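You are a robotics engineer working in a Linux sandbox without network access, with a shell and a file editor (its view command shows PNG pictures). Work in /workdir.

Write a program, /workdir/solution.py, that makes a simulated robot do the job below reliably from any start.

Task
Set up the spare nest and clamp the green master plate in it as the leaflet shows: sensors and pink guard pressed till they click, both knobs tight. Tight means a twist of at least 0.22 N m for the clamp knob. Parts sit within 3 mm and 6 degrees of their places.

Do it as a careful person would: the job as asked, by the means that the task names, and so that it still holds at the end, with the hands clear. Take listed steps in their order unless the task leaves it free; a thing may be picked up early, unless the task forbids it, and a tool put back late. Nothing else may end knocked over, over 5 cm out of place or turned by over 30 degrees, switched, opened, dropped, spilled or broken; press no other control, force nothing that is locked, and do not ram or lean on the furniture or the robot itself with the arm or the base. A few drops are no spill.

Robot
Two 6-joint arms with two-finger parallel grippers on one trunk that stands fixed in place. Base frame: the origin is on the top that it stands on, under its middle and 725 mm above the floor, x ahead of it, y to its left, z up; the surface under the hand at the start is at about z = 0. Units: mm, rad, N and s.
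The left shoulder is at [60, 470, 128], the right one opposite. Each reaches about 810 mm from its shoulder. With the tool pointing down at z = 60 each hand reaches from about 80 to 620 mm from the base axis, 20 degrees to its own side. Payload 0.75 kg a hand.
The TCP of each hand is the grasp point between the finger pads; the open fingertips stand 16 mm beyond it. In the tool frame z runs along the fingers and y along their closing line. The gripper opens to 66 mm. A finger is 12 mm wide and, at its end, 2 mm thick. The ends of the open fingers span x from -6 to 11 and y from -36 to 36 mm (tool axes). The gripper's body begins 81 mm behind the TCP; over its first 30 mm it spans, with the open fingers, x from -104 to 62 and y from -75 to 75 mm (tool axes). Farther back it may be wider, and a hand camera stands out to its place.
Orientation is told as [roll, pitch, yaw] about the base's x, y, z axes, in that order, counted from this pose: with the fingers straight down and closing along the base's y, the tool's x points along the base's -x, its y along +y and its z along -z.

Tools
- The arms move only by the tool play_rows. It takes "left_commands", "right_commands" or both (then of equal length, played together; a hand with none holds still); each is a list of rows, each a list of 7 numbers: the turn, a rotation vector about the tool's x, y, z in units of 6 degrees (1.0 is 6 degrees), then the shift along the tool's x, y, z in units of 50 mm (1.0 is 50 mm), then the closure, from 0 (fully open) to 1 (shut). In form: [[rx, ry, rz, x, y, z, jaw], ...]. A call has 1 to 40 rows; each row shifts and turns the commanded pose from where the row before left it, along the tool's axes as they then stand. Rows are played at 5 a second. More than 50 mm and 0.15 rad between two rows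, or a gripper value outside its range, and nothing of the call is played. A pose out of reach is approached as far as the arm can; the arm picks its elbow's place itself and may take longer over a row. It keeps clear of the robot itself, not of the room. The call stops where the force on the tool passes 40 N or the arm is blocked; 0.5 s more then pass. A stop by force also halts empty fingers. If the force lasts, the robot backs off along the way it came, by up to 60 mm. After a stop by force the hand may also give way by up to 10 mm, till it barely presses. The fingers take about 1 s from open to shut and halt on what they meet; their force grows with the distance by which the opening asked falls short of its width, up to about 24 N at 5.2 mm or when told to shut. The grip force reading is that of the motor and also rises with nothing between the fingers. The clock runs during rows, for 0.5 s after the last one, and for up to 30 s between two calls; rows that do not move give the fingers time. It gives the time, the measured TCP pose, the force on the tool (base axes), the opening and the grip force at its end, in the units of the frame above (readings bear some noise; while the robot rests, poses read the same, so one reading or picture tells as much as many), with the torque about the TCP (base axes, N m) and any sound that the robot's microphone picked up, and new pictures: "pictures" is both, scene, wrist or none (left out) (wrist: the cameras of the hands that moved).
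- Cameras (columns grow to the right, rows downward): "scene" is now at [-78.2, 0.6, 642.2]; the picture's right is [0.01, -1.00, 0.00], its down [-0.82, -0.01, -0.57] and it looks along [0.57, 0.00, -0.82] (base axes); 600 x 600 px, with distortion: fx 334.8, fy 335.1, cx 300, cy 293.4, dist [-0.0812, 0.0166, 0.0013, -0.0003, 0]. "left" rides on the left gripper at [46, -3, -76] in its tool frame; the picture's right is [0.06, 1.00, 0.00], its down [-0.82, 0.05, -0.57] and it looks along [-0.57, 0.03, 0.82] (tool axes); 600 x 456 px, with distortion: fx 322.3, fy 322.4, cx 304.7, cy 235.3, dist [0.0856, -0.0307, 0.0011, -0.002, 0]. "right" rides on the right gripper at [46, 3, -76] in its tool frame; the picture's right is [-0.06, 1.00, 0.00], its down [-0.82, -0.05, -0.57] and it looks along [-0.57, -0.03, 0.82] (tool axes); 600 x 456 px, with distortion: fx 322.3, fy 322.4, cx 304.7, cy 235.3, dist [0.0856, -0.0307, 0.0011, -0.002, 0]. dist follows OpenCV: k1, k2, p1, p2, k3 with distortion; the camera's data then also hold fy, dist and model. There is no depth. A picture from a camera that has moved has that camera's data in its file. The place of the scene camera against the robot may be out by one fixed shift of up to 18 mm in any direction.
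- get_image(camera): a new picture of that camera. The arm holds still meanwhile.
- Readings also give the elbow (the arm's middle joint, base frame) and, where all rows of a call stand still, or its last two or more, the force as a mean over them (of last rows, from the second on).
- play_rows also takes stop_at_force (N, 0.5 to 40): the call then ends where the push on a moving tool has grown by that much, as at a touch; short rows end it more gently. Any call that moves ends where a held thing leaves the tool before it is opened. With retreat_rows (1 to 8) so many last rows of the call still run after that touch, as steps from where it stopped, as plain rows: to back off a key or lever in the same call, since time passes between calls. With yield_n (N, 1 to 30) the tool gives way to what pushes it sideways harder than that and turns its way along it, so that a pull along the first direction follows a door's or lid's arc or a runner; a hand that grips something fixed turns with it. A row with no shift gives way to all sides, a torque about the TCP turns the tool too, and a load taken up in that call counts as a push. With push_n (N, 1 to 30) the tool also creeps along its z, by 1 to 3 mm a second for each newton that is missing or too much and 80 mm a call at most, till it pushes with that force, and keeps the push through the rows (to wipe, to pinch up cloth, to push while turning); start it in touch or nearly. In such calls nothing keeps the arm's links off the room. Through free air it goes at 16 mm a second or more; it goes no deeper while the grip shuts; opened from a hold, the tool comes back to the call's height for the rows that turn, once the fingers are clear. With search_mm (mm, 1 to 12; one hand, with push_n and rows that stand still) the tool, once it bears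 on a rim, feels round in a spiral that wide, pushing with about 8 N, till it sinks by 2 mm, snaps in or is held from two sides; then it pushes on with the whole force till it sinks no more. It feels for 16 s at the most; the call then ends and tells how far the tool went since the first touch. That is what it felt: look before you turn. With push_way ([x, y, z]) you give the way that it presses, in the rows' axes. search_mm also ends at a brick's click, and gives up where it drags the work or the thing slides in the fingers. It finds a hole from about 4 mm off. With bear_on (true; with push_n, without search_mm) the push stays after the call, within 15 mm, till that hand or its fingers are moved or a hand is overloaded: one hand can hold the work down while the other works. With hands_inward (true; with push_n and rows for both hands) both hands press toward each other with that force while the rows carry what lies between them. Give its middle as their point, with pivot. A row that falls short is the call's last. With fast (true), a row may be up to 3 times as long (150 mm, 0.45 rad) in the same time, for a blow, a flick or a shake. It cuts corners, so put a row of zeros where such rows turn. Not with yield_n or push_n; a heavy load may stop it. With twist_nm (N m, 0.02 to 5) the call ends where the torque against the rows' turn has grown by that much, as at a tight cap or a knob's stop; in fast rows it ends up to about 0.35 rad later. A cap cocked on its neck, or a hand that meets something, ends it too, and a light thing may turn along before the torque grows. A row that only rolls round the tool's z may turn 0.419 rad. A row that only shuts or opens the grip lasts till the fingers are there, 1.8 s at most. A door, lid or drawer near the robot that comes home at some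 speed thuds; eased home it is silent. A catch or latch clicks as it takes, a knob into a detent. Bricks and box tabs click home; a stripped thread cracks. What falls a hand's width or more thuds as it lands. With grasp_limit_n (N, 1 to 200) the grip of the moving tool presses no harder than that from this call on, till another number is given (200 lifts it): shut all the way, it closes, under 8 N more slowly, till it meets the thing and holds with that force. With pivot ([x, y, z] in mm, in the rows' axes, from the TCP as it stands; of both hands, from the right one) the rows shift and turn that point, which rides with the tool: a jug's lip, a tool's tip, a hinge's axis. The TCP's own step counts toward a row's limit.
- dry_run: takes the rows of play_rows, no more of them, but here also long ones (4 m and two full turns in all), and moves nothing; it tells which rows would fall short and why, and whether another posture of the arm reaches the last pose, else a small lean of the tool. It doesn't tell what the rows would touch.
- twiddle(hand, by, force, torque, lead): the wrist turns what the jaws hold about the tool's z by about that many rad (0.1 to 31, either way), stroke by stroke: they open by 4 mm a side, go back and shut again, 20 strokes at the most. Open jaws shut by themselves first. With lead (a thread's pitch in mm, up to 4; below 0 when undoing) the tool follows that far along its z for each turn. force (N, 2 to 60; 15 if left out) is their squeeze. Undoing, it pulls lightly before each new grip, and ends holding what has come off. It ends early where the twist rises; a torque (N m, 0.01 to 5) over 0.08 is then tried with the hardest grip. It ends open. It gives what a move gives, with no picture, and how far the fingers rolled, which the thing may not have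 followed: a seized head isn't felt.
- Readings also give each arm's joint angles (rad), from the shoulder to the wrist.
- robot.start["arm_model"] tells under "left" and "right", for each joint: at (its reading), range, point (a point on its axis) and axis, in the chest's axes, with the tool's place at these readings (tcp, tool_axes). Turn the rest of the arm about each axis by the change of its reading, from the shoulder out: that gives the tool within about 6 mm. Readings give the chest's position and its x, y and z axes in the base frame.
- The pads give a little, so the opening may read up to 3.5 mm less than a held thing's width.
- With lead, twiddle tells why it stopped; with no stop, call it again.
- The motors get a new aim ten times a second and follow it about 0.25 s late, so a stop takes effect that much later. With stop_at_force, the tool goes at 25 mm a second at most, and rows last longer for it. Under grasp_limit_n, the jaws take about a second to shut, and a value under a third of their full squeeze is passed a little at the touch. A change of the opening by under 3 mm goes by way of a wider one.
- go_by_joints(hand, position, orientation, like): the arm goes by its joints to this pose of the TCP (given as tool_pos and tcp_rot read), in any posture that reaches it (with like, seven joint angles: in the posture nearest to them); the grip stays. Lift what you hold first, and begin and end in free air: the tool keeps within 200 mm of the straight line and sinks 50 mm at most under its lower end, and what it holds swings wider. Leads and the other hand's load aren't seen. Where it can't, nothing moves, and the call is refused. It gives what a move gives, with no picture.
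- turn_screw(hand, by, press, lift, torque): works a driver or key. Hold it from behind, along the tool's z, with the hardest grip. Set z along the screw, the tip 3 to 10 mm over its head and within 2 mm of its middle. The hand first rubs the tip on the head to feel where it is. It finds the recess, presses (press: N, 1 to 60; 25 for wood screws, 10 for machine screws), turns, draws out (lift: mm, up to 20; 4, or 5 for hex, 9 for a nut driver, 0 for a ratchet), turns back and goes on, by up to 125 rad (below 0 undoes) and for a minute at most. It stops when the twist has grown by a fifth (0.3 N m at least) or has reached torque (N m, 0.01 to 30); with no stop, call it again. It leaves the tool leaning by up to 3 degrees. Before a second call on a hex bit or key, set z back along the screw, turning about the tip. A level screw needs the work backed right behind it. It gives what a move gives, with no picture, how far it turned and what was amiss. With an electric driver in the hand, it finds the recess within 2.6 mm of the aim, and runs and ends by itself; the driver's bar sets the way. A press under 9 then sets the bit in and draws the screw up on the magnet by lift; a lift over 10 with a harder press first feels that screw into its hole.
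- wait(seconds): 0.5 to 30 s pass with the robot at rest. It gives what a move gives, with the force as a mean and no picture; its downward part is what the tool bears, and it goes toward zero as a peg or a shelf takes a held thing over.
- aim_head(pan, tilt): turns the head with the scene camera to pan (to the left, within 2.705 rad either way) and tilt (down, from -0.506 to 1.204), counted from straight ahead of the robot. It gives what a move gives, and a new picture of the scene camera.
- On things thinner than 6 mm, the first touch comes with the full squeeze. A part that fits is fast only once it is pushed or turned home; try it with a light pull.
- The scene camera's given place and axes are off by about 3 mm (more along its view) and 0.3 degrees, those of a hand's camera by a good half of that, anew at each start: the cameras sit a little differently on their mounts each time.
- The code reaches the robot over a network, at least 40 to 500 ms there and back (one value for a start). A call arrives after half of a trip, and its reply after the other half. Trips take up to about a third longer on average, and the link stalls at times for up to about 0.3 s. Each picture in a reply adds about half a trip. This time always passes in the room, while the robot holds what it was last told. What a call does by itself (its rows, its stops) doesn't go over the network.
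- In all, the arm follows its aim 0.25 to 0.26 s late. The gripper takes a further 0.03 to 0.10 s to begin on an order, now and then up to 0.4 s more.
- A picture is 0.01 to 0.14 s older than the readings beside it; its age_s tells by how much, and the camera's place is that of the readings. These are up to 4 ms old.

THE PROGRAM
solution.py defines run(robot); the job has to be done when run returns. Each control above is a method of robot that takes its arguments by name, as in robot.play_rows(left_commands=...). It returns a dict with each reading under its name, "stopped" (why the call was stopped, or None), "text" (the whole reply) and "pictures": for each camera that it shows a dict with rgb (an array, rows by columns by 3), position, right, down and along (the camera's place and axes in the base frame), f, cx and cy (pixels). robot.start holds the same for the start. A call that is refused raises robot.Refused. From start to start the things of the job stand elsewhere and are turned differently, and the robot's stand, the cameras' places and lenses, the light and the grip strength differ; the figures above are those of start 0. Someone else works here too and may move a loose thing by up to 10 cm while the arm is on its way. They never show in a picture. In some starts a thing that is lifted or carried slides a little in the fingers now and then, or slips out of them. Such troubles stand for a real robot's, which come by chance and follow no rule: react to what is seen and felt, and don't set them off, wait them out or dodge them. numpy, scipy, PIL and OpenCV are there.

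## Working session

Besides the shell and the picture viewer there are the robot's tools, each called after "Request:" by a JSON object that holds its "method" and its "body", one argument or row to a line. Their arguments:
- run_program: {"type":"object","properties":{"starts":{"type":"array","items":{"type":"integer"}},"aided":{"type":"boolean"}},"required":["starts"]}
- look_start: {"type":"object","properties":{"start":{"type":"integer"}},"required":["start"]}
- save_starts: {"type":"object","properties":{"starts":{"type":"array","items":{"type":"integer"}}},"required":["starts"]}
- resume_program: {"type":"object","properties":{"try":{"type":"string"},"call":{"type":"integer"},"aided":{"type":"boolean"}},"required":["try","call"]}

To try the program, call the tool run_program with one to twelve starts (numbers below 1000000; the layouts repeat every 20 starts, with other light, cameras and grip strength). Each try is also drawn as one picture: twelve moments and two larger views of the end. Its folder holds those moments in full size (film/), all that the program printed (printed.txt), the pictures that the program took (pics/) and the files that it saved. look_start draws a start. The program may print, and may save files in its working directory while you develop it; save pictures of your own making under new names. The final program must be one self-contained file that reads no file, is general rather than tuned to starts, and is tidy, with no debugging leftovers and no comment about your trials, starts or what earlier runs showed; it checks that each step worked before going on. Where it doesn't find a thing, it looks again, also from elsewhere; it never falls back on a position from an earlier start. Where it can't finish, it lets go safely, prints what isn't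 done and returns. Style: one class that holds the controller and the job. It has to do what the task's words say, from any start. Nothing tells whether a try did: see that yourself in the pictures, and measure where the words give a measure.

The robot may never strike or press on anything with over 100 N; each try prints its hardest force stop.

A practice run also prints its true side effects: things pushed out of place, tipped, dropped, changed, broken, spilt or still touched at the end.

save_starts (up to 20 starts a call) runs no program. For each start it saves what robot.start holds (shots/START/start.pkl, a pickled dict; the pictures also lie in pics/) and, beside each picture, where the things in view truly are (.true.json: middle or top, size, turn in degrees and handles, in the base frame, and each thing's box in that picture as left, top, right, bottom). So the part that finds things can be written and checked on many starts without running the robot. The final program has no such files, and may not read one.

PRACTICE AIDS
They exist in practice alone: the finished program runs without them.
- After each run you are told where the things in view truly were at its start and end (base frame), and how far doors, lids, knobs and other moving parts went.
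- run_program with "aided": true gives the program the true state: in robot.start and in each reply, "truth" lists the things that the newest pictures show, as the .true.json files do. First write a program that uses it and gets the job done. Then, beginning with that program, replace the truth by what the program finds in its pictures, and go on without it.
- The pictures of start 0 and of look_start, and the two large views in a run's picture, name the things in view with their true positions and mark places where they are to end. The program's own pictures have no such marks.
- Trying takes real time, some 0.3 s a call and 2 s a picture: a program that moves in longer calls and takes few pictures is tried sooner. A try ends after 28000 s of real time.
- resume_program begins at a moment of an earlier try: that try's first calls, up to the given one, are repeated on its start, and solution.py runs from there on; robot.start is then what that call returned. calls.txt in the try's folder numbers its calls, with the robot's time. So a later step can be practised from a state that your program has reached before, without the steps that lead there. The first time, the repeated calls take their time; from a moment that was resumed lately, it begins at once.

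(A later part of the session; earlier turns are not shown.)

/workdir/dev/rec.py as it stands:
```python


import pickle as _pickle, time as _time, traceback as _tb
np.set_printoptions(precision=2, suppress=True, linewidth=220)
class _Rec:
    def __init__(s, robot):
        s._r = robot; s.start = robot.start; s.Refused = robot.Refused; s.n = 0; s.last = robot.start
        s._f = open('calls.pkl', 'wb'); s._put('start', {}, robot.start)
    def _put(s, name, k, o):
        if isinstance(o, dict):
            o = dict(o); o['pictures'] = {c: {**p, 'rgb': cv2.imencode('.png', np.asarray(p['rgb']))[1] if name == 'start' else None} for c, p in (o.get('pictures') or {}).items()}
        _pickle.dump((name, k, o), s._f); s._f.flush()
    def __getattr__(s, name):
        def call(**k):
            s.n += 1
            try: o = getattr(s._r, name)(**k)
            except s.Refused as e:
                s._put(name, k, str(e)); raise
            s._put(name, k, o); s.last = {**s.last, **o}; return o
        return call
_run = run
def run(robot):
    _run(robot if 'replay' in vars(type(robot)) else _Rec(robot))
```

```bash
cd /workdir && cat src/c_vision.py src/d_gripper.py src/e_kinds.py src/l_const.py
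```

```text
# ---------------------------------------------------------------------------- cameras

TONE_AXES = np.array([[1 / 3, 0.45, -0.25], [1 / 3, 0.0, 0.5], [1 / 3, -0.45, -0.25]], np.float32)


def camera_pose(picture):
    pose = shift(*picture["position"])
    pose[:3, :3] = Rotation.from_matrix(np.array([picture[axis] for axis in ("right", "down", "along")]).T).as_matrix()
    return pose


def view_of(picture, pose):
    """A picture as brightness, redness and greenness, with its camera and a mask of usable pixels."""
    rgb = np.asarray(picture["rgb"], np.float32)
    free = np.zeros(rgb.shape[:2], np.float32)
    free[2:-2, 2:-2] = 1
    return SimpleNamespace(rgb=rgb, tones=rgb @ TONE_AXES, free=free, pose=pose, lens=np.array(picture["dist"], float),
                           focal=np.array([picture["f"], picture["fy"]]), centre=np.array([picture["cx"], picture["cy"]]))


def project(view, points):
    pose = view.pose.astype(points.dtype)
    seen = (points - pose[:3, 3]) @ pose[:3, :3]
    depth = np.maximum(seen[..., 2], 1.0)
    x, y = np.clip(seen[..., 0] / depth, -5, 5), np.clip(seen[..., 1] / depth, -5, 5)
    spread = np.minimum(x * x + y * y, 2.0)
    (k1, k2, p1, p2, _), (fx, fy), (cx, cy) = view.lens.tolist(), view.focal.tolist(), view.centre.tolist()
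    scale = 1 + spread * (k1 + k2 * spread) + 2 * (p1 * y + p2 * x)
    return np.stack([(x * scale + p2 * spread) * fx + cx, (y * scale + p1 * spread) * fy + cy], -1)


def rays(view, pixels):
    matrix = np.r_[np.c_[np.diag(view.focal), view.centre], [[0, 0, 1]]]
    flat = cv2.undistortPoints(np.array(pixels, float).reshape(-1, 1, 2), matrix, view.lens)[:, 0]
    return np.c_[flat, np.ones(len(flat))] @ view.pose[:3, :3].T


def at_height(view, pixels, z):
    ways = rays(view, pixels)
    return view.pose[:3, 3] + ways * ((z - view.pose[2, 3]) / np.minimum(ways[:, 2], -1e-3))[:, None]


def sample(image, pixels):
    flat = pixels.reshape(-1, 2).astype(np.float32)
    padded = np.resize(flat, (len(flat) // 1000 + 1, 1000, 2))
    values = cv2.remap(image, padded, None, cv2.INTER_LINEAR, borderMode=cv2.BORDER_REPLICATE)
    return values.reshape(-1, *image.shape[2:])[:len(flat)].reshape(*pixels.shape[:-1], *image.shape[2:])


def paint_hull(image, pixels, value):
    cv2.fillConvexPoly(image, cv2.convexHull(np.round(pixels * 8).astype(np.int32)), value, shift=3)


def pixels_and_normals(view, points, tangents):
    pixels = project(view, points)
    along = unit(project(view, points + 0.2 * tangents) - pixels)
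    return pixels, np.stack([-along[..., 1], along[..., 0]], -1)


# ---------------------------------------------------------------------------- fitting shapes to edges


def outline(view, shape, pose, others=()):
    """The creases of the shape that the view should show, past itself and the other things."""
    eye = carry(inverse(pose), view.pose[:3, 3])
    edges = np.concatenate([shape.creases, *limbs(shape, eye)])
    ways = unit(eye - edges[:, 0])
    shown = np.maximum((edges[:, 2] * ways).sum(1), (edges[:, 3] * ways).sum(1)) > 0.05
    shown &= sample(view.free, project(view, carry(pose, edges[:, 0]))) > 0.99
    edges, ways = edges[shown], ways[shown]
    sight = edges[:, None, 0] + ways[:, None] * np.geomspace(1, 90, 22)[:, None]
    shown = distance(shape, sight).min(1) > -0.2 if len(shape.solids) else np.ones(len(edges), bool)
    for other in others:
        shown &= distance(other.shape, carry(inverse(other.pose) @ pose, sight[:, 4:])).min(1) > 1.0
    return edges[shown]


def tone_step(change, tones):
    """The size of a change of tone, counted along the expected one where that is known."""
    return np.where(tones.any(-1), (change * tones).sum(-1), np.linalg.norm(change, axis=-1))


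def best_poses(view, edges, poses, blur, count=1):
    """Of many candidate poses, those whose outline lies best on the picture's edges."""
    tones = cv2.GaussianBlur(view.tones, (0, 0), blur)
    edges = edges[::len(edges) // 130 + 1].astype(np.float32)
    scores = []
    for batch in np.array_split(poses.astype(np.float32), len(poses) // 300 + 1):
        points, tangents = (edges[:, i] @ batch[:, :3, :3].transpose(0, 2, 1) for i in (0, 1))
        pixels, normals = pixels_and_normals(view, points + batch[:, None, :3, 3], tangents)
        outer, inner = sample(tones, pixels + blur * normals), sample(tones, pixels - blur * normals)
        steps = tone_step(outer - inner, edges[:, 4]) / (np.maximum(outer[..., 0], inner[..., 0]) + 20)
        scores.append((np.tanh(steps / 0.12) * sample(view.free, pixels)).sum(1))
    return poses[np.argsort(-np.concatenate(scores))[:count]]


def match_edges(view, edges, pose, reach):
    """For each crease, the nearest strong edge across it: its pixel, normal and whether there is one."""
    pixels, normals = pixels_and_normals(view, carry(pose, edges[:, 0]), edges[:, 1] @ pose[:3, :3].T)
    offsets = np.arange(-reach - 1, reach + 1.01, 0.5)
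    across = pixels[:, None] + normals[:, None] * offsets[:, None]
    aside = 0.7 * normals[:, None, ::-1] * [1, -1]
    profile = (sample(view.tones, across + aside) + sample(view.tones, across - aside)) / 2
    steps = tone_step(profile[:, 2:] - profile[:, :-2], edges[:, None, 4]) / (profile[..., :1].mean(1) + 20)
    peaks = (steps[:, 1:-1] >= steps[:, :-2]) & (steps[:, 1:-1] > steps[:, 2:])
    merit = peaks * np.sqrt(np.maximum(steps[:, 1:-1], 0)) * np.exp(-0.5 * (offsets[2:-2] / reach) ** 2)
    best, rows = merit.argmax(1), np.arange(len(edges))
    before, peak, after = (steps[rows, best + i] for i in range(3))
    offset = offsets[best + 2] + 0.25 * np.clip((before - after) / np.minimum(before - 2 * peak + after, -1e-6), -1, 1)
    found = peaks[rows, best] & (peak > 0.025) & (sample(view.free, across[:, [0, -1]]).min(1) > 0.99)
    return pixels + normals * offset[:, None], normals, found


def fit_shape(views, shape, expected, spread, pivot, others=(), start=None, reaches=(5, 3, 2, 1.5)):
    """Moves the shape onto the edges in the views, held to the expected pose by the given spread.

    Gives the pose, the share and number of creases that lie on an edge, and the covariance of
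    the step about the pivot (a point in outer axes).
    """
    spread = np.asarray(spread, float)
    origin = shift(*pivot)
    local = inverse(origin) @ expected
    step = np.zeros(6) if start is None else difference(start @ inverse(local), origin)
    pose = nudged(origin, step) @ local
    probes = np.diag([0.1] * 3 + [0.001] * 3)
    for reach in reaches:
        matches = []
        for view in views:
            edges = outline(view, shape, pose, others)
            matches.append((view, edges[:, 0], *match_edges(view, edges, pose, reach)))
        found = np.concatenate([match[4] for match in matches])

        def misses(trial):
            trial_pose = nudged(origin, trial) @ local
            return np.concatenate([((project(view, carry(trial_pose, points)) - pixels) * normals).sum(1)
                                   for view, points, pixels, normals, _ in matches])

        miss = misses(step)
        slopes = np.array([(misses(step + probe) - miss) / probe.max() for probe in probes]).T
        for width in reach * np.array([0.7, 0.5, 0.35, 0.3]):
            weighted = slopes.T * found / (1 + (miss / width) ** 2) ** 2
            information = weighted @ slopes + np.diag(spread ** -2)
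            change = -np.linalg.solve(information, weighted @ miss + step / spread ** 2)
            step, miss = step + change, miss + slopes @ change
        pose = nudged(origin, step) @ local
    on_edge = int((found & (np.abs(miss) < 0.8)).sum())
    return SimpleNamespace(pose=pose, share=on_edge / max(len(found), 1), count=on_edge, step=step,
                           covariance=np.linalg.inv(information))


def poses_around(pose, pivot, *ranges):
    """The pose nudged about the pivot by every combination of the six ranges of steps."""
    steps = np.stack(np.meshgrid(*ranges), -1).reshape(-1, 6)
    moves = np.tile(np.eye(4), (len(steps), 1, 1))
    moves[:, :3, :3] = Rotation.from_rotvec(steps[:, 3:]).as_matrix()
    moves[:, :3, 3] = pivot + steps[:, :3]
    return moves @ shift(*-pivot) @ pose


def span(limit, spacing):
    return np.arange(-round(limit / spacing), round(limit / spacing) + 1) * spacing


# ---------------------------------------------------------------------------- the gripper

# Cross-sections (z, x from, x to, y from, y to) in tool axes; a finger's y counts from its pad.
FINGER_SECTIONS = [(17, -2.5, 8, 0, 2), (-8, -7, 13, 0, 12), (-32, -11, 18, 0, 22)]
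KNUCKLE_SECTIONS = [(-42, -26, 26, 3, 30), (-66, -26, 26, 3, 60)]
BODY_SECTIONS = [[(-42, -26, 26, 22, 55), (-66, -26, 26, 22, 75)], [(-42, -26, 26, -55, -22), (-66, -26, 26, -75, -22)],
                 [(-66, -25, 25, -75, 75), (-95, -25, 25, -75, 75)],
                 [(-68, 25, 62, -15, 15), (-100, 25, 62, -15, 15)], [(-88, -104, -25, -28, 28), (-135, -104, -25, -28, 28)],
                 [(-95, -40, 40, -35, 35), (-240, -40, 40, -35, 35)]]
FINGER_RIM = np.array([(-9.28, 0.2, -25), (-2.16, 0.2, 17.03), (7.98, 0.2, 17.03), (7.98, 1.44, 17.03), (14.5, 14.92, -15)])


def skin(near, far, spacing):
    """Points on the surface between two cross-sections."""
    def filled(low, high):
        return np.linspace(low, high, int(np.max(np.abs(np.subtract(high, low))) / spacing) + 2)

    points = []
    for layer, (z, x0, x1, y0, y1) in enumerate(filled(near, far)):
        grid = np.stack(np.meshgrid(filled(x0, x1), filled(y0, y1), [z]), -1)[:, :, 0]
        points += [grid.reshape(-1, 3)] if layer == 0 else [grid[0], grid[-1], grid[1:-1, 0], grid[1:-1, -1]]
    return np.concatenate(points)


FINGER_POINTS = np.concatenate([skin(near, far, spacing) for near, far, spacing in zip(FINGER_SECTIONS, FINGER_SECTIONS[1:], (9, 13))])
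BODY_POINTS = np.concatenate([skin(near, far, spacing) for (near, far), spacing in zip(BODY_SECTIONS, (25, 25, 30, 20, 25, 50))])


def both_fingers(points, opening):
    outward = points + [0, opening / 2, 0]
    return outward, outward * [1, -1, 1]


def finger_points(opening):
    return np.concatenate(both_fingers(FINGER_POINTS, opening))


def fingertips_shape(opening):
    """The edges of the fingers that the hand's own camera sees against the room."""
    one, other = both_fingers(FINGER_RIM, opening)
    ends = [(0, 1), (1, 2), (3, 4)]
    sides = [(one[b], one[a]) for a, b in ends] + [(other[a], other[b]) for a, b in ends]
    return shape_of(marks=[line(*side, -UP, -UP, BRIGHTER, spacing=1.5) for side in sides])


def mask_fingers(view, tool, opening):
    blocked = np.zeros(view.free.shape, np.uint8)
    for points in (np.r_[FINGER_POINTS, [(-12, 0, -55), (20, 30, -45)]], skin(*KNUCKLE_SECTIONS, 12)):
        for side in both_fingers(points, opening):
            paint_hull(blocked, project(view, carry(tool, side)), 1)
    view.free[cv2.dilate(blocked, np.ones((5, 5), np.uint8)) > 0] = 0


def reaching(shoulder, point, lean=0.0, roll=0.0):
    """The tool at the point, pointing down and leaning away from the shoulder."""
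    bearing = np.arctan2(point[1] - shoulder[1], point[0] - shoulder[0])
    return shift(*point) @ turn(z=bearing) @ turn(y=-lean) @ TOOL_DOWN @ turn(z=roll)


# ---------------------------------------------------------------------------- the room as a relief

RELIEF_CORNER, RELIEF_CELL, RELIEF_CELLS = np.array([-250.0, -850.0]), 2.0, np.array([600, 850])


def relief_of(things):
    """Maps of the things' heights, widened by 2, 10 and 22 mm."""
    heights = np.zeros(RELIEF_CELLS[::-1], np.float32)
    hulls = [carry(thing.pose, hull_points(solid)) for thing in things for solid in thing.shape.solids]
    for hull in sorted(hulls, key=lambda points: points[:, 2].max()):
        paint_hull(heights, (hull[:, :2] - RELIEF_CORNER) / RELIEF_CELL, hull[:, 2].max())
    close, near, wide = (cv2.dilate(heights, cv2.getStructuringElement(cv2.MORPH_ELLIPSE, (size, size))) for size in (3, 11, 23))
    return SimpleNamespace(close=close, near=near, wide=wide)


def headroom(heights, poses, points):
    """For each pose, how far the points that ride with it stay above the map."""
    least = [np.zeros(0)]
    for first in range(0, len(poses), 500):
        placed = poses[first:first + 500, :3].astype(np.float32) @ np.c_[points, np.ones(len(points))].T.astype(np.float32)
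        columns, rows = ((placed[:, axis] - float(RELIEF_CORNER[axis])) / RELIEF_CELL for axis in (0, 1))
        least.append((placed[:, 2] - cv2.remap(heights, columns, rows, cv2.INTER_NEAREST)).min(1))
    return np.concatenate(least)


# ---------------------------------------------------------------------------- kinds of parts

ACROSS, BACKWARDS, ALONG, ENDWISE = np.eye(4), turn(z=np.pi), turn(z=np.pi / 2), turn(x=np.pi / 2)
UPRIGHT, FLAT, ON_END, UPSIDE_DOWN = np.eye(4), turn(x=np.pi / 2), turn(y=np.pi / 2), turn(y=np.pi)


def grasps_of(shape, grips, pad):
    """The tool's poses in the part's axes, pitched all round each closing axis."""
    grasps = []
    for height, closing, width, depths in grips:
        for rank, depth in enumerate(depths):
            for pitch in np.radians(np.arange(-180, 180, 5)):
                tool = shift(z=height) @ closing @ turn(y=pitch) @ TOOL_DOWN @ shift(x=-pad, z=-depth)
                if distance(shape, carry(tool, finger_points(width + 2))).min() > 0:
                    grasps.append(SimpleNamespace(tool=tool, width=width, cost=0.4 * rank + width / 100))
    return grasps


def kind_of(name, grips, rests, mouth, flips=False, spins=24, pad=2.5, seat_lean=1.1):
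    """A kind of part.

    A grip is (height on the part's axis, closing axis, width, depths toward the fingertips), a rest
    is (attitude, cost of setting it down so), and the mouth is how far above its seat it first meets it.
    """
    shape = SHAPES[name]
    middle = shift(z=shape.bounds[1][2] / 2)
    overturns = (np.eye(4), middle @ turn(x=np.pi) @ inverse(middle)) if flips else (np.eye(4),)
    symmetries = np.array([turn(z=2 * np.pi * spin / spins) @ overturn for overturn in overturns for spin in range(spins)])
    centred = [(attitude @ inverse(middle), cost) for attitude, cost in rests]
    rests = [(shift(z=-carry(pose, shape.hull)[:, 2].min()) @ pose, cost) for pose, cost in centred]
    return SimpleNamespace(name=name, shape=shape, grasps=grasps_of(shape, grips, pad), rests=rests, mouth=mouth, seat_lean=seat_lean,
                           is_round=spins > 2, middle=middle[:3, 3], symmetries=symmetries)


def block_kind(name, mouth, depth):
    length, width, height = np.subtract(*SHAPES[name].bounds[::-1])
    grips = [(height / 2, closing, size, (depth, 14)) for closing, size in ((ACROSS, width), (ALONG, length), (ENDWISE, height)) if size < 58]
    return kind_of(name, grips, [(UPRIGHT, 0), (FLAT, 0), (ON_END, 0.5)], mouth, flips=True, spins=2)


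KINDS = {kind.name: kind for kind in (
    kind_of("sensor", [(32, ACROSS, 18, (2, 11))], [(UPRIGHT, 2), (ON_END, 1), (UPSIDE_DOWN, 0)], 10),
    block_kind("long block", 10, 9),
    block_kind("medium block", 10, 9),
    block_kind("short block", 10, 9),
    kind_of("pin", [(33, ACROSS, 15, (2, 11))], [(UPRIGHT, 3), (turn(y=np.radians(99)), 1)], 10),
    kind_of("post", [(36, ACROSS, 16, (2, 11.5))], [(ON_END, 1)], 10),
    block_kind("pillar", 70, 6),
    kind_of("finger", [(5, ACROSS, 22, (12.5,)), (5, BACKWARDS, 22, (12.5,)), (5, ENDWISE, 10, (12.5,)), (5, ENDWISE @ turn(z=np.pi), 10, (12.5,))],
            [(UPRIGHT, 0), (FLAT, 1), (ON_END, 1)], 27, flips=True, spins=1),
    kind_of("collar", [(4.5, ACROSS, 22, (13,))], [(UPRIGHT, 0), (ON_END, 3)], 17, flips=True),
    kind_of("knob", [(20, ACROSS, 34, (8, 12))], [(UPRIGHT, 0), (ON_END, 1), (UPSIDE_DOWN, 0)], 8, pad=0, seat_lean=0.02),
    kind_of("guard", [(10, ACROSS, 26, (9, 12))], [(UPRIGHT, 0), (ON_END, 1), (UPSIDE_DOWN, 0)], 10, seat_lean=0.5))}


# ---------------------------------------------------------------------------- the job

# Views of the nest: how far short of its middle and aside of it, height, lean and roll.
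CALIBRATION_VIEWS = [(150, 0, 220, 0.05, 0.0), (70, 0, 165, 0.3, 0.0), (130, 70, 150, 0.0, 0.9),
                     (130, -70, 150, 0.0, -0.9), (40, 0, 160, 0.25, 2.3), (160, 0, 135, -0.15, 0.0)]
APPROACH = 50.0
FINGER_PLAY = 12.0
REGRASP_COST = 2.5
```

```bash
cd /workdir && cat src/m_job.py
```

```text
class NestJob:
    """Drives both arms through the leaflet's steps."""

    def __init__(self, robot):
        self.robot = robot
        self.arms = {hand: self.new_arm(hand) for hand in HANDS}
        self.take_readings(robot.start)
        for arm in self.arms.values():
            arm.aim = arm.q + np.mean(dead_band(arm.q), 0)
        self.nest = None
        self.scene_pose = None
        self.furniture = []
        self.parts = []

    def new_arm(self, hand):
        start = self.robot.start
        shoulder = np.add(start["chest position"], start["arm_model"][hand]["point"][1])
        mount = inverse(tool_reading(start, hand)) @ camera_pose(start["pictures"][hand])
        return SimpleNamespace(shoulder=shoulder, mount=mount, errors=np.zeros(18), sightings=[], jaw=0.0, held=None)

    # ------------------------------------------------------------------------ readings

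    def take_readings(self, reply):
        for hand, arm in self.arms.items():
            arm.q = joints_for(arm.shoulder, tool_reading(reply, hand))
            arm.opening = reply[hand + "_grip_width"]
            arm.force = np.array(reply[hand + "_contact_force"])

    def tool(self, hand, q=None):
        """Where the tool truly is at these joint readings (by default the present ones)."""
        arm = self.arms[hand]
        return true_tool(arm.shoulder, arm.errors, arm.q if q is None else q)

    def joints(self, hand, tool):
        """The joint readings at which the tool is truly at this pose."""
        arm = self.arms[hand]
        q = joints_for(arm.shoulder + arm.errors[9:12], tool)
        return q - joint_errors(arm.errors, q)

    def reaches(self, hand, tool, margin=0.0):
        q = self.joints(hand, tool)
        return bool(((q > JOINT_LOW + margin) & (q < JOINT_HIGH - margin)).all())

    def look(self, hand):
        arm = self.arms[hand]
        tool = self.tool(hand)
        view = view_of(self.robot.get_image(camera=hand)["pictures"][hand], tool @ nudged(arm.mount, arm.errors[12:]))
        mask_fingers(view, tool, arm.opening)
        return view

    def things(self, *but):
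        """All that stands in the room, as far as it is known."""
        standing = [part for part in self.parts if not any(part is arm.held for arm in self.arms.values())]
        return [thing for thing in self.furniture + standing if not any(thing is other for other in but)]

    # ------------------------------------------------------------------------ moving

    def play(self, hand, aims, rest=1, **options):
        """Commands these joint aims, one a row, and then holds still for some rows."""
        arm = self.arms[hand]
        rows, pose = [], arm_frames(arm.shoulder, arm.aim)[2]
        for aim in aims:
            target = arm_frames(arm.shoulder, aim)[2]
            step = difference(target, pose)
            count = int(max(np.linalg.norm(step[:3]) / 48, np.linalg.norm(step[3:]) / 0.145)) + 1
            for _ in range(count):
                turning, shifting = (step[3:] / count) @ pose[:3, :3], (step[:3] / count) @ pose[:3, :3]
                rows.append([*map(float, turning / np.radians(6)), *map(float, shifting / 50), arm.jaw])
                pose = nudged(pose, step / count)
            arm.aim = aim
        rows += [[0.0] * 6 + [arm.jaw]] * rest
        for first in range(0, len(rows), 40):
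            reply = self.robot.play_rows(**{hand + "_commands": rows[first:first + 40]}, **options)
            self.take_readings(reply)
            if reply["stopped"]:
                arm.aim = arm.q + np.mean(dead_band(arm.q), 0)
                break
        return reply

    def leading(self, hand, route):
        """Aims that lead each joint through the route by as much as its friction holds it back."""
        arm = self.arms[hand]
        aims, reached, lead = [], arm.q, arm.aim - arm.q
        for target in route:
            backwards, forwards = dead_band(target)
            moves = np.abs(target - reached) > SMALLEST_MOVE
            lead = np.where(moves, np.where(target > reached, forwards, backwards), np.clip(lead, backwards, forwards))
            reached = np.where(moves, target, reached)
            aims.append(target + lead)
        return aims

    def follow(self, hand, route, exact=False, in_touch=False):
        """Moves along these joint readings.

        The robot's solver stops up to a millimetre short of a row. In an exact move a slight
        rocking of the wrist keeps it working.
        """
        arm = self.arms[hand]
        aims = np.array(self.leading(hand, [*route, route[-1]]))
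        if exact:
            aims[-2::-2, 5] += 0.028
        reply = self.play(hand, aims, rest=0)
        if reply["stopped"]:
            raise RuntimeError(f"the {hand} arm was stopped: {reply['stopped']}")
        if not in_touch:
            arm.aim = arm.q + np.clip(arm.aim - arm.q, *dead_band(arm.q))
        return reply

    def paced(self, hand, corners, pace):
        """Joint readings along a polyline, pace mm a row at most, easing in and out."""
        dense = np.concatenate([np.linspace(a, b, 8, endpoint=False) for a, b in zip(corners, corners[1:])] + [corners[-1:]])
        tools = [self.tool(hand, q) for q in dense]
        steps = np.array([difference(b, a) for a, b in zip(tools, tools[1:])])
        lengths = np.maximum(np.linalg.norm(steps[:, :3], axis=1), 300 * np.linalg.norm(steps[:, 3:], axis=1))
        along = np.r_[0, np.cumsum(lengths + 1e-9)]
        count = int(along[-1] / pace) + 3
        speeds = np.minimum(np.minimum(np.arange(count), np.arange(count)[::-1]) + 0.5, 2.5)
        return np.array([np.interp(np.cumsum(speeds) / speeds.sum() * along[-1], along, joint) for joint in dense.T]).T

    def straight(self, hand, goal):
        """Joint readings along the straight line from the tool to the goal."""
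        start = self.tool(hand)
        step = difference(goal, start)
        shares = np.linspace(0, 1, int(np.linalg.norm(step[:3]) / 12) + 2)[1:]
        return [self.arms[hand].q] + [np.clip(self.joints(hand, nudged(start, share * step)), JOINT_LOW - 0.12, JOINT_HIGH + 0.06)
                                      for share in shares]

    def glide(self, hand, goal, pace=14):
        self.follow(hand, self.paced(hand, self.straight(hand, goal), pace), exact=True)

    def raised(self, hand, q, lift):
        """The joint readings with the tool higher, and drawn in as far as the reach demands."""
        tool = shift(z=lift) @ self.tool(hand, q)
        wrist = tool[:3, 3] - HAND_LENGTH * tool[:3, 2] - self.arms[hand].shoulder
        excess = max(np.hypot(*wrist[:2]) - np.sqrt(max(588 ** 2 - wrist[2] ** 2, 0)), 0)
        return np.clip(self.joints(hand, shift(*-excess * unit(wrist[:2])) @ tool), JOINT_LOW, JOINT_HIGH) if lift else q

    def travel(self, hand, goal, pace=38):
        """Goes to the goal by the lowest route that keeps well clear of everything."""
        arm = self.arms[hand]
        ends = arm.q, np.clip(self.joints(hand, goal), JOINT_LOW - 0.1, JOINT_HIGH + 0.05)
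        points = np.r_[finger_points(arm.opening), BODY_POINTS]
        if arm.held:
            points = np.r_[points, carry(arm.grip, surface_points(arm.held.shape))]
        relief = relief_of(self.things())
        options = []
        for lifts in sorted(((a, b) for a in (0, 25, 50, 90, 160) for b in (0, 25, 50, 90, 160)), key=sum):
            tops = [self.raised(hand, q, lift) for q, lift in zip(ends, lifts)]
            tools = np.array([self.tool(hand, q) for q in np.linspace(*tops, int(np.abs(tops[1] - tops[0]).max() / 0.035) + 2)])
            risk = sum(weight * np.clip(margin - headroom(heights, tools, points), 0, 25).sum()
                       for heights, margin, weight in ((relief.wide, 15, 1), (relief.near, 8, 5)))
            options.append((risk + 0.05 * sum(lifts), tops))
            if risk == 0:
                break
        self.follow(hand, self.paced(hand, [ends[0], *min(options, key=lambda option: option[0])[1], ends[1]], pace))

    def miss(self, hand, goal, point, q=None):
        """The step that a point (in tool axes) still lacks to its place at the tool's goal."""
        return difference(goal @ shift(*point), self.tool(hand, q) @ shift(*point))

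    def closing_in(self, hand, goal, point, used=(0, 1, 3, 4, 5), start=None):
        """The joint readings that bring the point to its goal by the used joints alone."""
        q, used = np.array(self.arms[hand].q if start is None else start), list(used)
        weights = np.array([1, 1, 1 in used, 15, 15, 100])
        for _ in range(2):
            error = self.miss(hand, goal, point, q)
            slopes = np.array([error - self.miss(hand, goal, point, q + 1e-3 * np.eye(6)[joint]) for joint in used]).T / 1e-3
            q[used] += np.linalg.lstsq(slopes * weights[:, None], error * weights, rcond=None)[0]
        return q

    def settle(self, hand, goal, point, tolerance=0.5, height_tolerance=2.5):
        """Brings a point over its goal. The elbow, which sticks and slips the most, is kept still."""
        for _ in range(4):
            error = self.miss(hand, goal, point)
            off_height = abs(error[2]) > height_tolerance
            if not off_height and np.hypot(*error[:2]) < tolerance and abs(error[5]) < 0.012:
                break
            target = self.closing_in(hand, goal, point, [0, 3, 4, 5] + [1] * int(off_height))
            self.follow(hand, np.linspace(self.arms[hand].q, target, 3 + int(abs(error[2]) / 4))[1:], exact=True)

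    def approach(self, hand, goal, point, height, tolerance=0.5):
        """Brings the point straight over its goal, with the elbow already bent as the goal needs it."""
        start = self.closing_in(hand, shift(z=height + 6) @ goal, point, start=self.joints(hand, goal))
        self.glide(hand, self.tool(hand, start))
        self.settle(hand, shift(z=height) @ goal, point, tolerance, height / 2)

    def sink(self, hand, goal, point):
        """Lowers the point slowly to its goal; if something stops it, the soft arm bears on that."""
        rows = 2 + int(abs(self.miss(hand, goal, point)[2]) / 2.5)
        route = np.linspace(self.arms[hand].q, self.closing_in(hand, goal, point), rows)[1:]
        return self.follow(hand, route, exact=True, in_touch=True)

    def set_opening(self, hand, opening, **options):
        self.arms[hand].jaw = float(np.clip(1 - opening / FULL_OPENING, 0, 1))
        return self.play(hand, [], **options)

    def park(self, hand):
        shoulder = self.arms[hand].shoulder
        goal = reaching(shoulder, shoulder + [250, 0, 190], lean=0.1)
        if np.abs(self.joints(hand, goal) - self.arms[hand].q).max() > 0.15:
            self.travel(hand, goal)

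    # ------------------------------------------------------------------------ calibration

    def find_nest(self):
        """Finds the nest in the scene picture, and levels that camera on it."""
        picture = self.robot.get_image(camera="scene")["pictures"]["scene"]
        view = view_of(picture, camera_pose(picture))
        pose = shift(400, 0, 0)
        edges = outline(view, NEST, pose)
        pose = best_poses(view, edges, poses_around(pose, pose[:3, 3], span(88, 8), span(144, 8), 0, 0, 0, span(0.3, 0.06)), 3)[0]
        pose = best_poses(view, edges, poses_around(pose, pose[:3, 3], span(10, 2), span(6, 2), span(16, 8), 0, 0, span(0.04, 0.02)), 1.2)[0]
        fit = fit_shape([view], NEST, pose @ shift(z=-pose[2, 3]), [30, 30, 12, 0.006, 0.006, 0.1], pose[:3, 3], start=pose, reaches=(3, 2, 1.5, 1.5))
        level = shift(*fit.pose[:2, 3]) @ turn(z=heading(fit.pose))
        self.scene_pose = level @ inverse(fit.pose) @ view.pose
        self.nest = SimpleNamespace(kind="nest", shape=NEST, pose=level)
        self.furniture = [self.nest]

    def centre_camera(self, hand):
        """Finds the hand camera's seat from where it sees the open fingers."""
        arm = self.arms[hand]
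        pictures = self.robot.start["pictures"][hand], self.robot.get_image(camera=hand)["pictures"][hand]
        views = [view_of(picture, arm.mount) for picture in pictures]
        fit = fit_shape(views, fingertips_shape(arm.opening), np.eye(4), [2, 2, 2] + [1e-4] * 3, np.zeros(3), reaches=(12, 9, 6, 4, 3, 2))
        self.note('fingers', hand, fit)
        if fit.share > 0.4:
            arm.mount = inverse(fit.pose) @ arm.mount

    def sight_nest(self, hand, doubt):
        """Measures the hand camera's pose on the nest; doubt is the angle by which it may be out."""
        view = self.look(hand)
        eye, things = view.pose[:3, 3], self.things(self.nest)
        edges = outline(view, NEST, self.nest.pose, things)
        turns = [span(doubt, doubt / 7)] * 3
        starts = best_poses(view, edges, poses_around(self.nest.pose, self.tool(hand)[:3, 3], 0, 0, 0, *turns), 1 + 22 * doubt, 4)
        reaches = [reach for reach in (16, 10, 6) if reach < 3 + 100 * doubt] + [4, 3, 2, 1.5]
        fit = max((fit_shape([view], NEST, self.nest.pose, [30] * 3 + [0.15] * 3, eye, things, start, reaches) for start in starts),
                  key=lambda trial: trial.count)
        self.note('sight', hand, view, fit)
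        if fit.share < 0.55 or fit.count < 80:
            return False
        arm = self.arms[hand]
        arm.sightings.append((arm.q, self.nest.pose @ inverse(fit.pose) @ view.pose))
        self.fit_errors(arm)
        return True

    @staticmethod
    def fit_errors(arm):
        to_tool = inverse(arm.mount)

        def misses(scaled):
            errors = scaled * ERROR_SPREAD
            seat = nudged(arm.mount, errors[12:]) @ to_tool
            steps = [difference(true_tool(arm.shoulder, errors, q) @ seat, camera @ to_tool) for q, camera in arm.sightings]
            return np.r_[np.ravel(steps / np.array([0.6] * 3 + [0.003] * 3)), scaled]

        arm.errors = least_squares(misses, arm.errors / ERROR_SPREAD, loss="soft_l1", f_scale=2.5).x * ERROR_SPREAD

    def calibrate(self, hand):
        arm = self.arms[hand]
        toward = unit((self.nest.pose[:3, 3] - arm.shoulder) * [1, 1, 0])
        inward = np.sign(arm.shoulder[1])
        for index, (back, aside, height, lean, roll) in enumerate(CALIBRATION_VIEWS):
            point = self.nest.pose[:3, 3] - back * toward + aside * inward * np.cross(UP, toward) + height * UP
            goal = reaching(arm.shoulder, point, lean, roll * inward)
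            if self.reaches(hand, goal):
                self.travel(hand, goal)
                if index == 0:
                    self.centre_camera(hand)
                self.sight_nest(hand, (0.15, 0.06, 0.03)[min(len(arm.sightings), 2)])
        if len(arm.sightings) < 3:
            raise RuntimeError(f"the {hand} camera did not recognise the nest")
        self.park(hand)

    def note(self, *args):
        pass
```

```bash
cd /workdir && cat src/n_handle.py; cat mk.sh
```

```text
    # ------------------------------------------------------------------------ planning

    def strain(self, hand, tools):
        """How awkward each tool pose is for the arm; infinite where it cannot work."""
        shoulder = self.arms[hand].shoulder + self.arms[hand].errors[9:12]
        q, above = joints_for(shoulder, tools), joints_for(shoulder - APPROACH * UP, tools)
        reached = ((np.minimum(q, above) > JOINT_LOW) & (np.maximum(q, above) < JOINT_HIGH)).all(-1)
        lean = np.arccos(np.clip(-tools[:, 2, 2], -1, 1))
        cost = (2.5 * lean ** 2 + 8 * tools[:, 2, 1] ** 2 + 4 * np.maximum(1.0 - q[:, 2], 0) ** 2
                + 0.03 * q[:, 5] ** 2 + 0.3 * q[:, 3] ** 2)
        return np.where(reached, cost, np.inf)

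    @staticmethod
    def crowding(relief, tools, widths):
        """A cost for things near the gripper at each pose; infinite where it would hit one."""
        room = headroom(relief.near, tools, BODY_POINTS)
        cost = np.where(room > 5, np.clip(1 - room / 25, 0, 1), np.inf)
        for width in set(widths):
            chosen = np.flatnonzero((widths == width) & (room > 5))
            open_fingers = finger_points(min(width + FINGER_PLAY, FULL_OPENING))
            touching = headroom(relief.close, tools[chosen], np.r_[open_fingers, finger_points(width + 4)]) < -0.6
            cost[chosen] += (np.where(touching, np.inf, 0) + 0.6 * (headroom(relief.near, tools[chosen], open_fingers) < -0.6)
                             + 0.4 * (headroom(relief.wide, tools[chosen], BODY_POINTS) < 12))
        return cost

    def grasp_costs(self, kind, poses, relief):
        """The cost of each grasp at each pose, by (pose, symmetry, grasp, hand)."""
        tools = (poses[:, None] @ kind.symmetries)[:, :, None] @ np.array([grasp.tool for grasp in kind.grasps])
        chosen = np.nonzero((tools[..., 2, 2] < -np.cos(1.1)) & (np.abs(tools[..., 2, 1]) < 0.3))
        costs = np.full((*tools.shape[:3], len(HANDS)), np.inf)
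        strains = np.stack([self.strain(hand, tools[chosen]) for hand in HANDS], -1)
        reached = np.isfinite(strains).any(1)
        chosen = tuple(index[reached] for index in chosen)
        widths, own_costs = np.array([(grasp.width, grasp.cost) for grasp in kind.grasps])[chosen[2]].T
        costs[chosen] = strains[reached] + (self.crowding(relief, tools[chosen], widths) + own_costs / 2)[:, None]
        return costs

    def free_spots(self, relief):
        """Roomy spots on the bench: between the arms, and in front of each."""
        room = RELIEF_CELL * cv2.distanceTransform((relief.close <= 0).astype(np.uint8), cv2.DIST_L2, 3)
        spots = []
        for low, high in (((110, -90), (240, 90)), ((200, -480), (440, -140)), ((110, -330), (260, -90)), ((110, 90), (260, 300))):
            grid = np.stack(np.meshgrid(*(np.arange(a, b + 1, 10.0) for a, b in zip(low, high))), -1).reshape(-1, 2)
            free = sample(room, (grid - RELIEF_CORNER) / RELIEF_CELL)
            best = np.argmax(np.minimum(free, 110) - 0.1 * np.linalg.norm(grid - grid.mean(0), axis=1))
            spots.append((grid[best], free[best]))
        return spots

    def plan(self, part, seat, spare_seats=()):
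        """The first leg of the easiest way to get the part to its seat, by way of rests if need be."""
        kind, relief = KINDS[part.kind], relief_of(self.things(part))
        places = [(part.pose, np.inf, False), (seat, 0.0, True)] + [(pose, REGRASP_COST, True) for pose in spare_seats]
        for spot, free in self.free_spots(relief):
            for rest, cost in kind.rests:
                radius = np.linalg.norm(carry(rest, kind.shape.hull)[:, :2], axis=1).max()
                yaws = [0] if kind.is_round and abs(rest[2, 2]) > 0.9 else np.arange(12) * 2 * np.pi / 12 / min(len(kind.symmetries) // 2, 2 - kind.is_round)
                if free > radius + 12:
                    places += [(shift(*spot) @ turn(z=yaw) @ rest, REGRASP_COST + cost, False) for yaw in yaws]
        poses, fees, is_seat = (np.array(column) for column in zip(*places))
        costs = self.grasp_costs(kind, poses, relief)
        taking = costs.min(1).reshape(len(poses), -1)
        setting = taking * np.where(is_seat, 2.0, 1.0)[:, None]
        setting[1, np.repeat([grasp.tool[2, 2] ** 2 < np.cos(kind.seat_lean) ** 2 for grasp in kind.grasps], len(HANDS))] = np.inf
        to_go = np.where(np.arange(len(poses)) == 1, 0.0, np.inf)
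        for _ in range(4):
            onward = setting + (fees + to_go)[:, None]
            to_go = (taking + onward.min(0)).min(1)
            to_go[1] = 0
        choice = np.argmin(taking[0] + onward.min(0))
        place, (grasp, hand) = np.argmin(onward[:, choice]), divmod(choice, len(HANDS))
        start, goal = (poses[index] @ kind.symmetries[np.argmin(costs[index, :, grasp, hand])] for index in (0, place))
        return SimpleNamespace(cost=to_go[0], part=part, hand=HANDS[hand], grasp=kind.grasps[grasp], start=start, goal=goal,
                               is_seat=is_seat[place], is_last=place == 1)

    # ------------------------------------------------------------------------ handling

    def measure(self, view, part, reach):
        """Refits a standing part that lies within reach of where it is thought to be."""
        kind, others = KINDS[part.kind], self.things(part)
        middle = carry(part.pose, kind.middle)
        others = [thing for thing in others if np.linalg.norm(thing.pose[:3, 3] - middle) < 300]
        edges = outline(view, part.shape, part.pose, others)
        if len(edges) < 15:
            return None
        turns = 0 if kind.is_round else span(0.02 * reach, 0.05)
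        shifts = span(reach, max(reach / 12, 0.7))
        starts = best_poses(view, edges, poses_around(part.pose, middle, shifts, shifts, 0, 0, 0, turns), 1.5, 3)
        spread = [20, 20, 1.0, 0.004, 0.004, 0.001 if kind.is_round else 0.3]
        fit = max((fit_shape([view], part.shape, part.pose, spread, middle, others, start) for start in starts), key=lambda trial: trial.count)
        self.note('measure', view, part, fit)
        return fit

    def measure_held(self, hand, view):
        """Refits the held part, which can slide and pitch between the pads."""
        arm = self.arms[hand]
        in_tool = SimpleNamespace(**{**vars(view), "pose": inverse(self.tool(hand)) @ view.pose})
        pivot, shape = np.array([2.5, 0, 10]), arm.held.shape
        fit = fit_shape([in_tool], shape, arm.grip, [0.8, 0.2, 0.8, 0.004, 0.02, 0.004], pivot, reaches=(5, 3, 2, 1.5))
        self.note('held', in_tool, arm.held, fit)
        return fit

    def take(self, plan):
        part, hand, arm = plan.part, plan.hand, self.arms[plan.hand]
        part.pose = plan.start
        arm.jaw = 0.0
        self.travel(hand, shift(z=APPROACH) @ part.pose @ plan.grasp.tool)
        part.pose = self.measure(self.look(hand), part, 15).pose
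        arm.jaw = 1 - min((plan.grasp.width + FINGER_PLAY) / FULL_OPENING, 1)
        goal, tips = part.pose @ plan.grasp.tool, [2.5, 0, 12]
        self.approach(hand, goal, tips, 6, 1.5)
        self.sink(hand, goal, tips)
        self.note('pre', hand, self.miss(hand, goal, tips))
        self.set_opening(hand, 0, rest=2)
        at_tips = inverse(shift(*tips)) @ inverse(self.tool(hand)) @ goal @ shift(*tips)
        slid = difference(at_tips, np.eye(4)) * [1, 0, 1, 0, 1, 0]
        arm.held, arm.grip = part, nudged(shift(*tips), slid) @ inverse(shift(*tips)) @ inverse(plan.grasp.tool)
        self.glide(hand, shift(z=APPROACH) @ self.tool(hand), pace=20)
        arm.grip = self.measure_held(hand, self.look(hand)).pose

    def sight_seat(self, hand, goal):
        """Measures the held part and the nest in one picture; gives the goal as seen from here."""
        arm = self.arms[hand]
        view = self.look(hand)
        arm.grip = self.measure_held(hand, view).pose
        held = SimpleNamespace(shape=arm.held.shape, pose=self.tool(hand) @ arm.grip)
        fit = fit_shape([view], NEST, self.nest.pose, [1.5] * 3 + [0.004] * 3, goal[:3, 3], [held, *self.parts_on_nest()], reaches=(6, 4, 3, 2, 1.5))
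        self.note('nest', view, self.nest, fit)
        return fit.pose @ inverse(self.nest.pose) @ goal

    def foot(self, hand):
        """The middle of the held part's lower end, in tool axes."""
        arm = self.arms[hand]
        ends = carry(arm.grip, [[0, 0, 0], 2 * KINDS[arm.held.kind].middle])
        return ends[np.argmin(carry(self.tool(hand), ends)[:, 2])]

    def parts_on_nest(self):
        return [part for part in self.things() if part.kind in KINDS and np.linalg.norm(part.pose[:2, 3] - self.nest.pose[:2, 3]) < 220]

    def press(self, hand, force, rows=5, **options):
        """Lets the tool creep straight down till it pushes with this force."""
        arm = self.arms[hand]
        reply = self.play(hand, [], rest=rows, push_n=force, push_way=(-self.tool(hand)[2, :3]).tolist(), **options)
        arm.aim = arm.q + np.mean(dead_band(arm.q), 0)
        return reply

    def release(self, hand):
        arm = self.arms[hand]
        arm.held.pose = self.tool(hand) @ arm.grip
        self.set_opening(hand, arm.opening + FINGER_PLAY, rest=2)
        arm.held = None
        self.glide(hand, shift(z=APPROACH) @ self.tool(hand), pace=20)

    def set_down(self, hand, goal):
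        arm = self.arms[hand]
        tool = goal @ inverse(arm.grip)
        point = carry(arm.grip, KINDS[arm.held.kind].middle)
        self.travel(hand, shift(z=35) @ tool)
        self.glide(hand, shift(z=9) @ tool)
        self.sink(hand, shift(z=-3) @ tool, point)
        part = arm.held
        self.release(hand)
        part.pose = goal
#!/bin/sh
# usage: mk.sh [exp file]  -> dev build with recorder
cd /workdir; cat src/[a-z]_*.py "$@" dev/rec.py > solution.py; python -m py_compile solution.py
```

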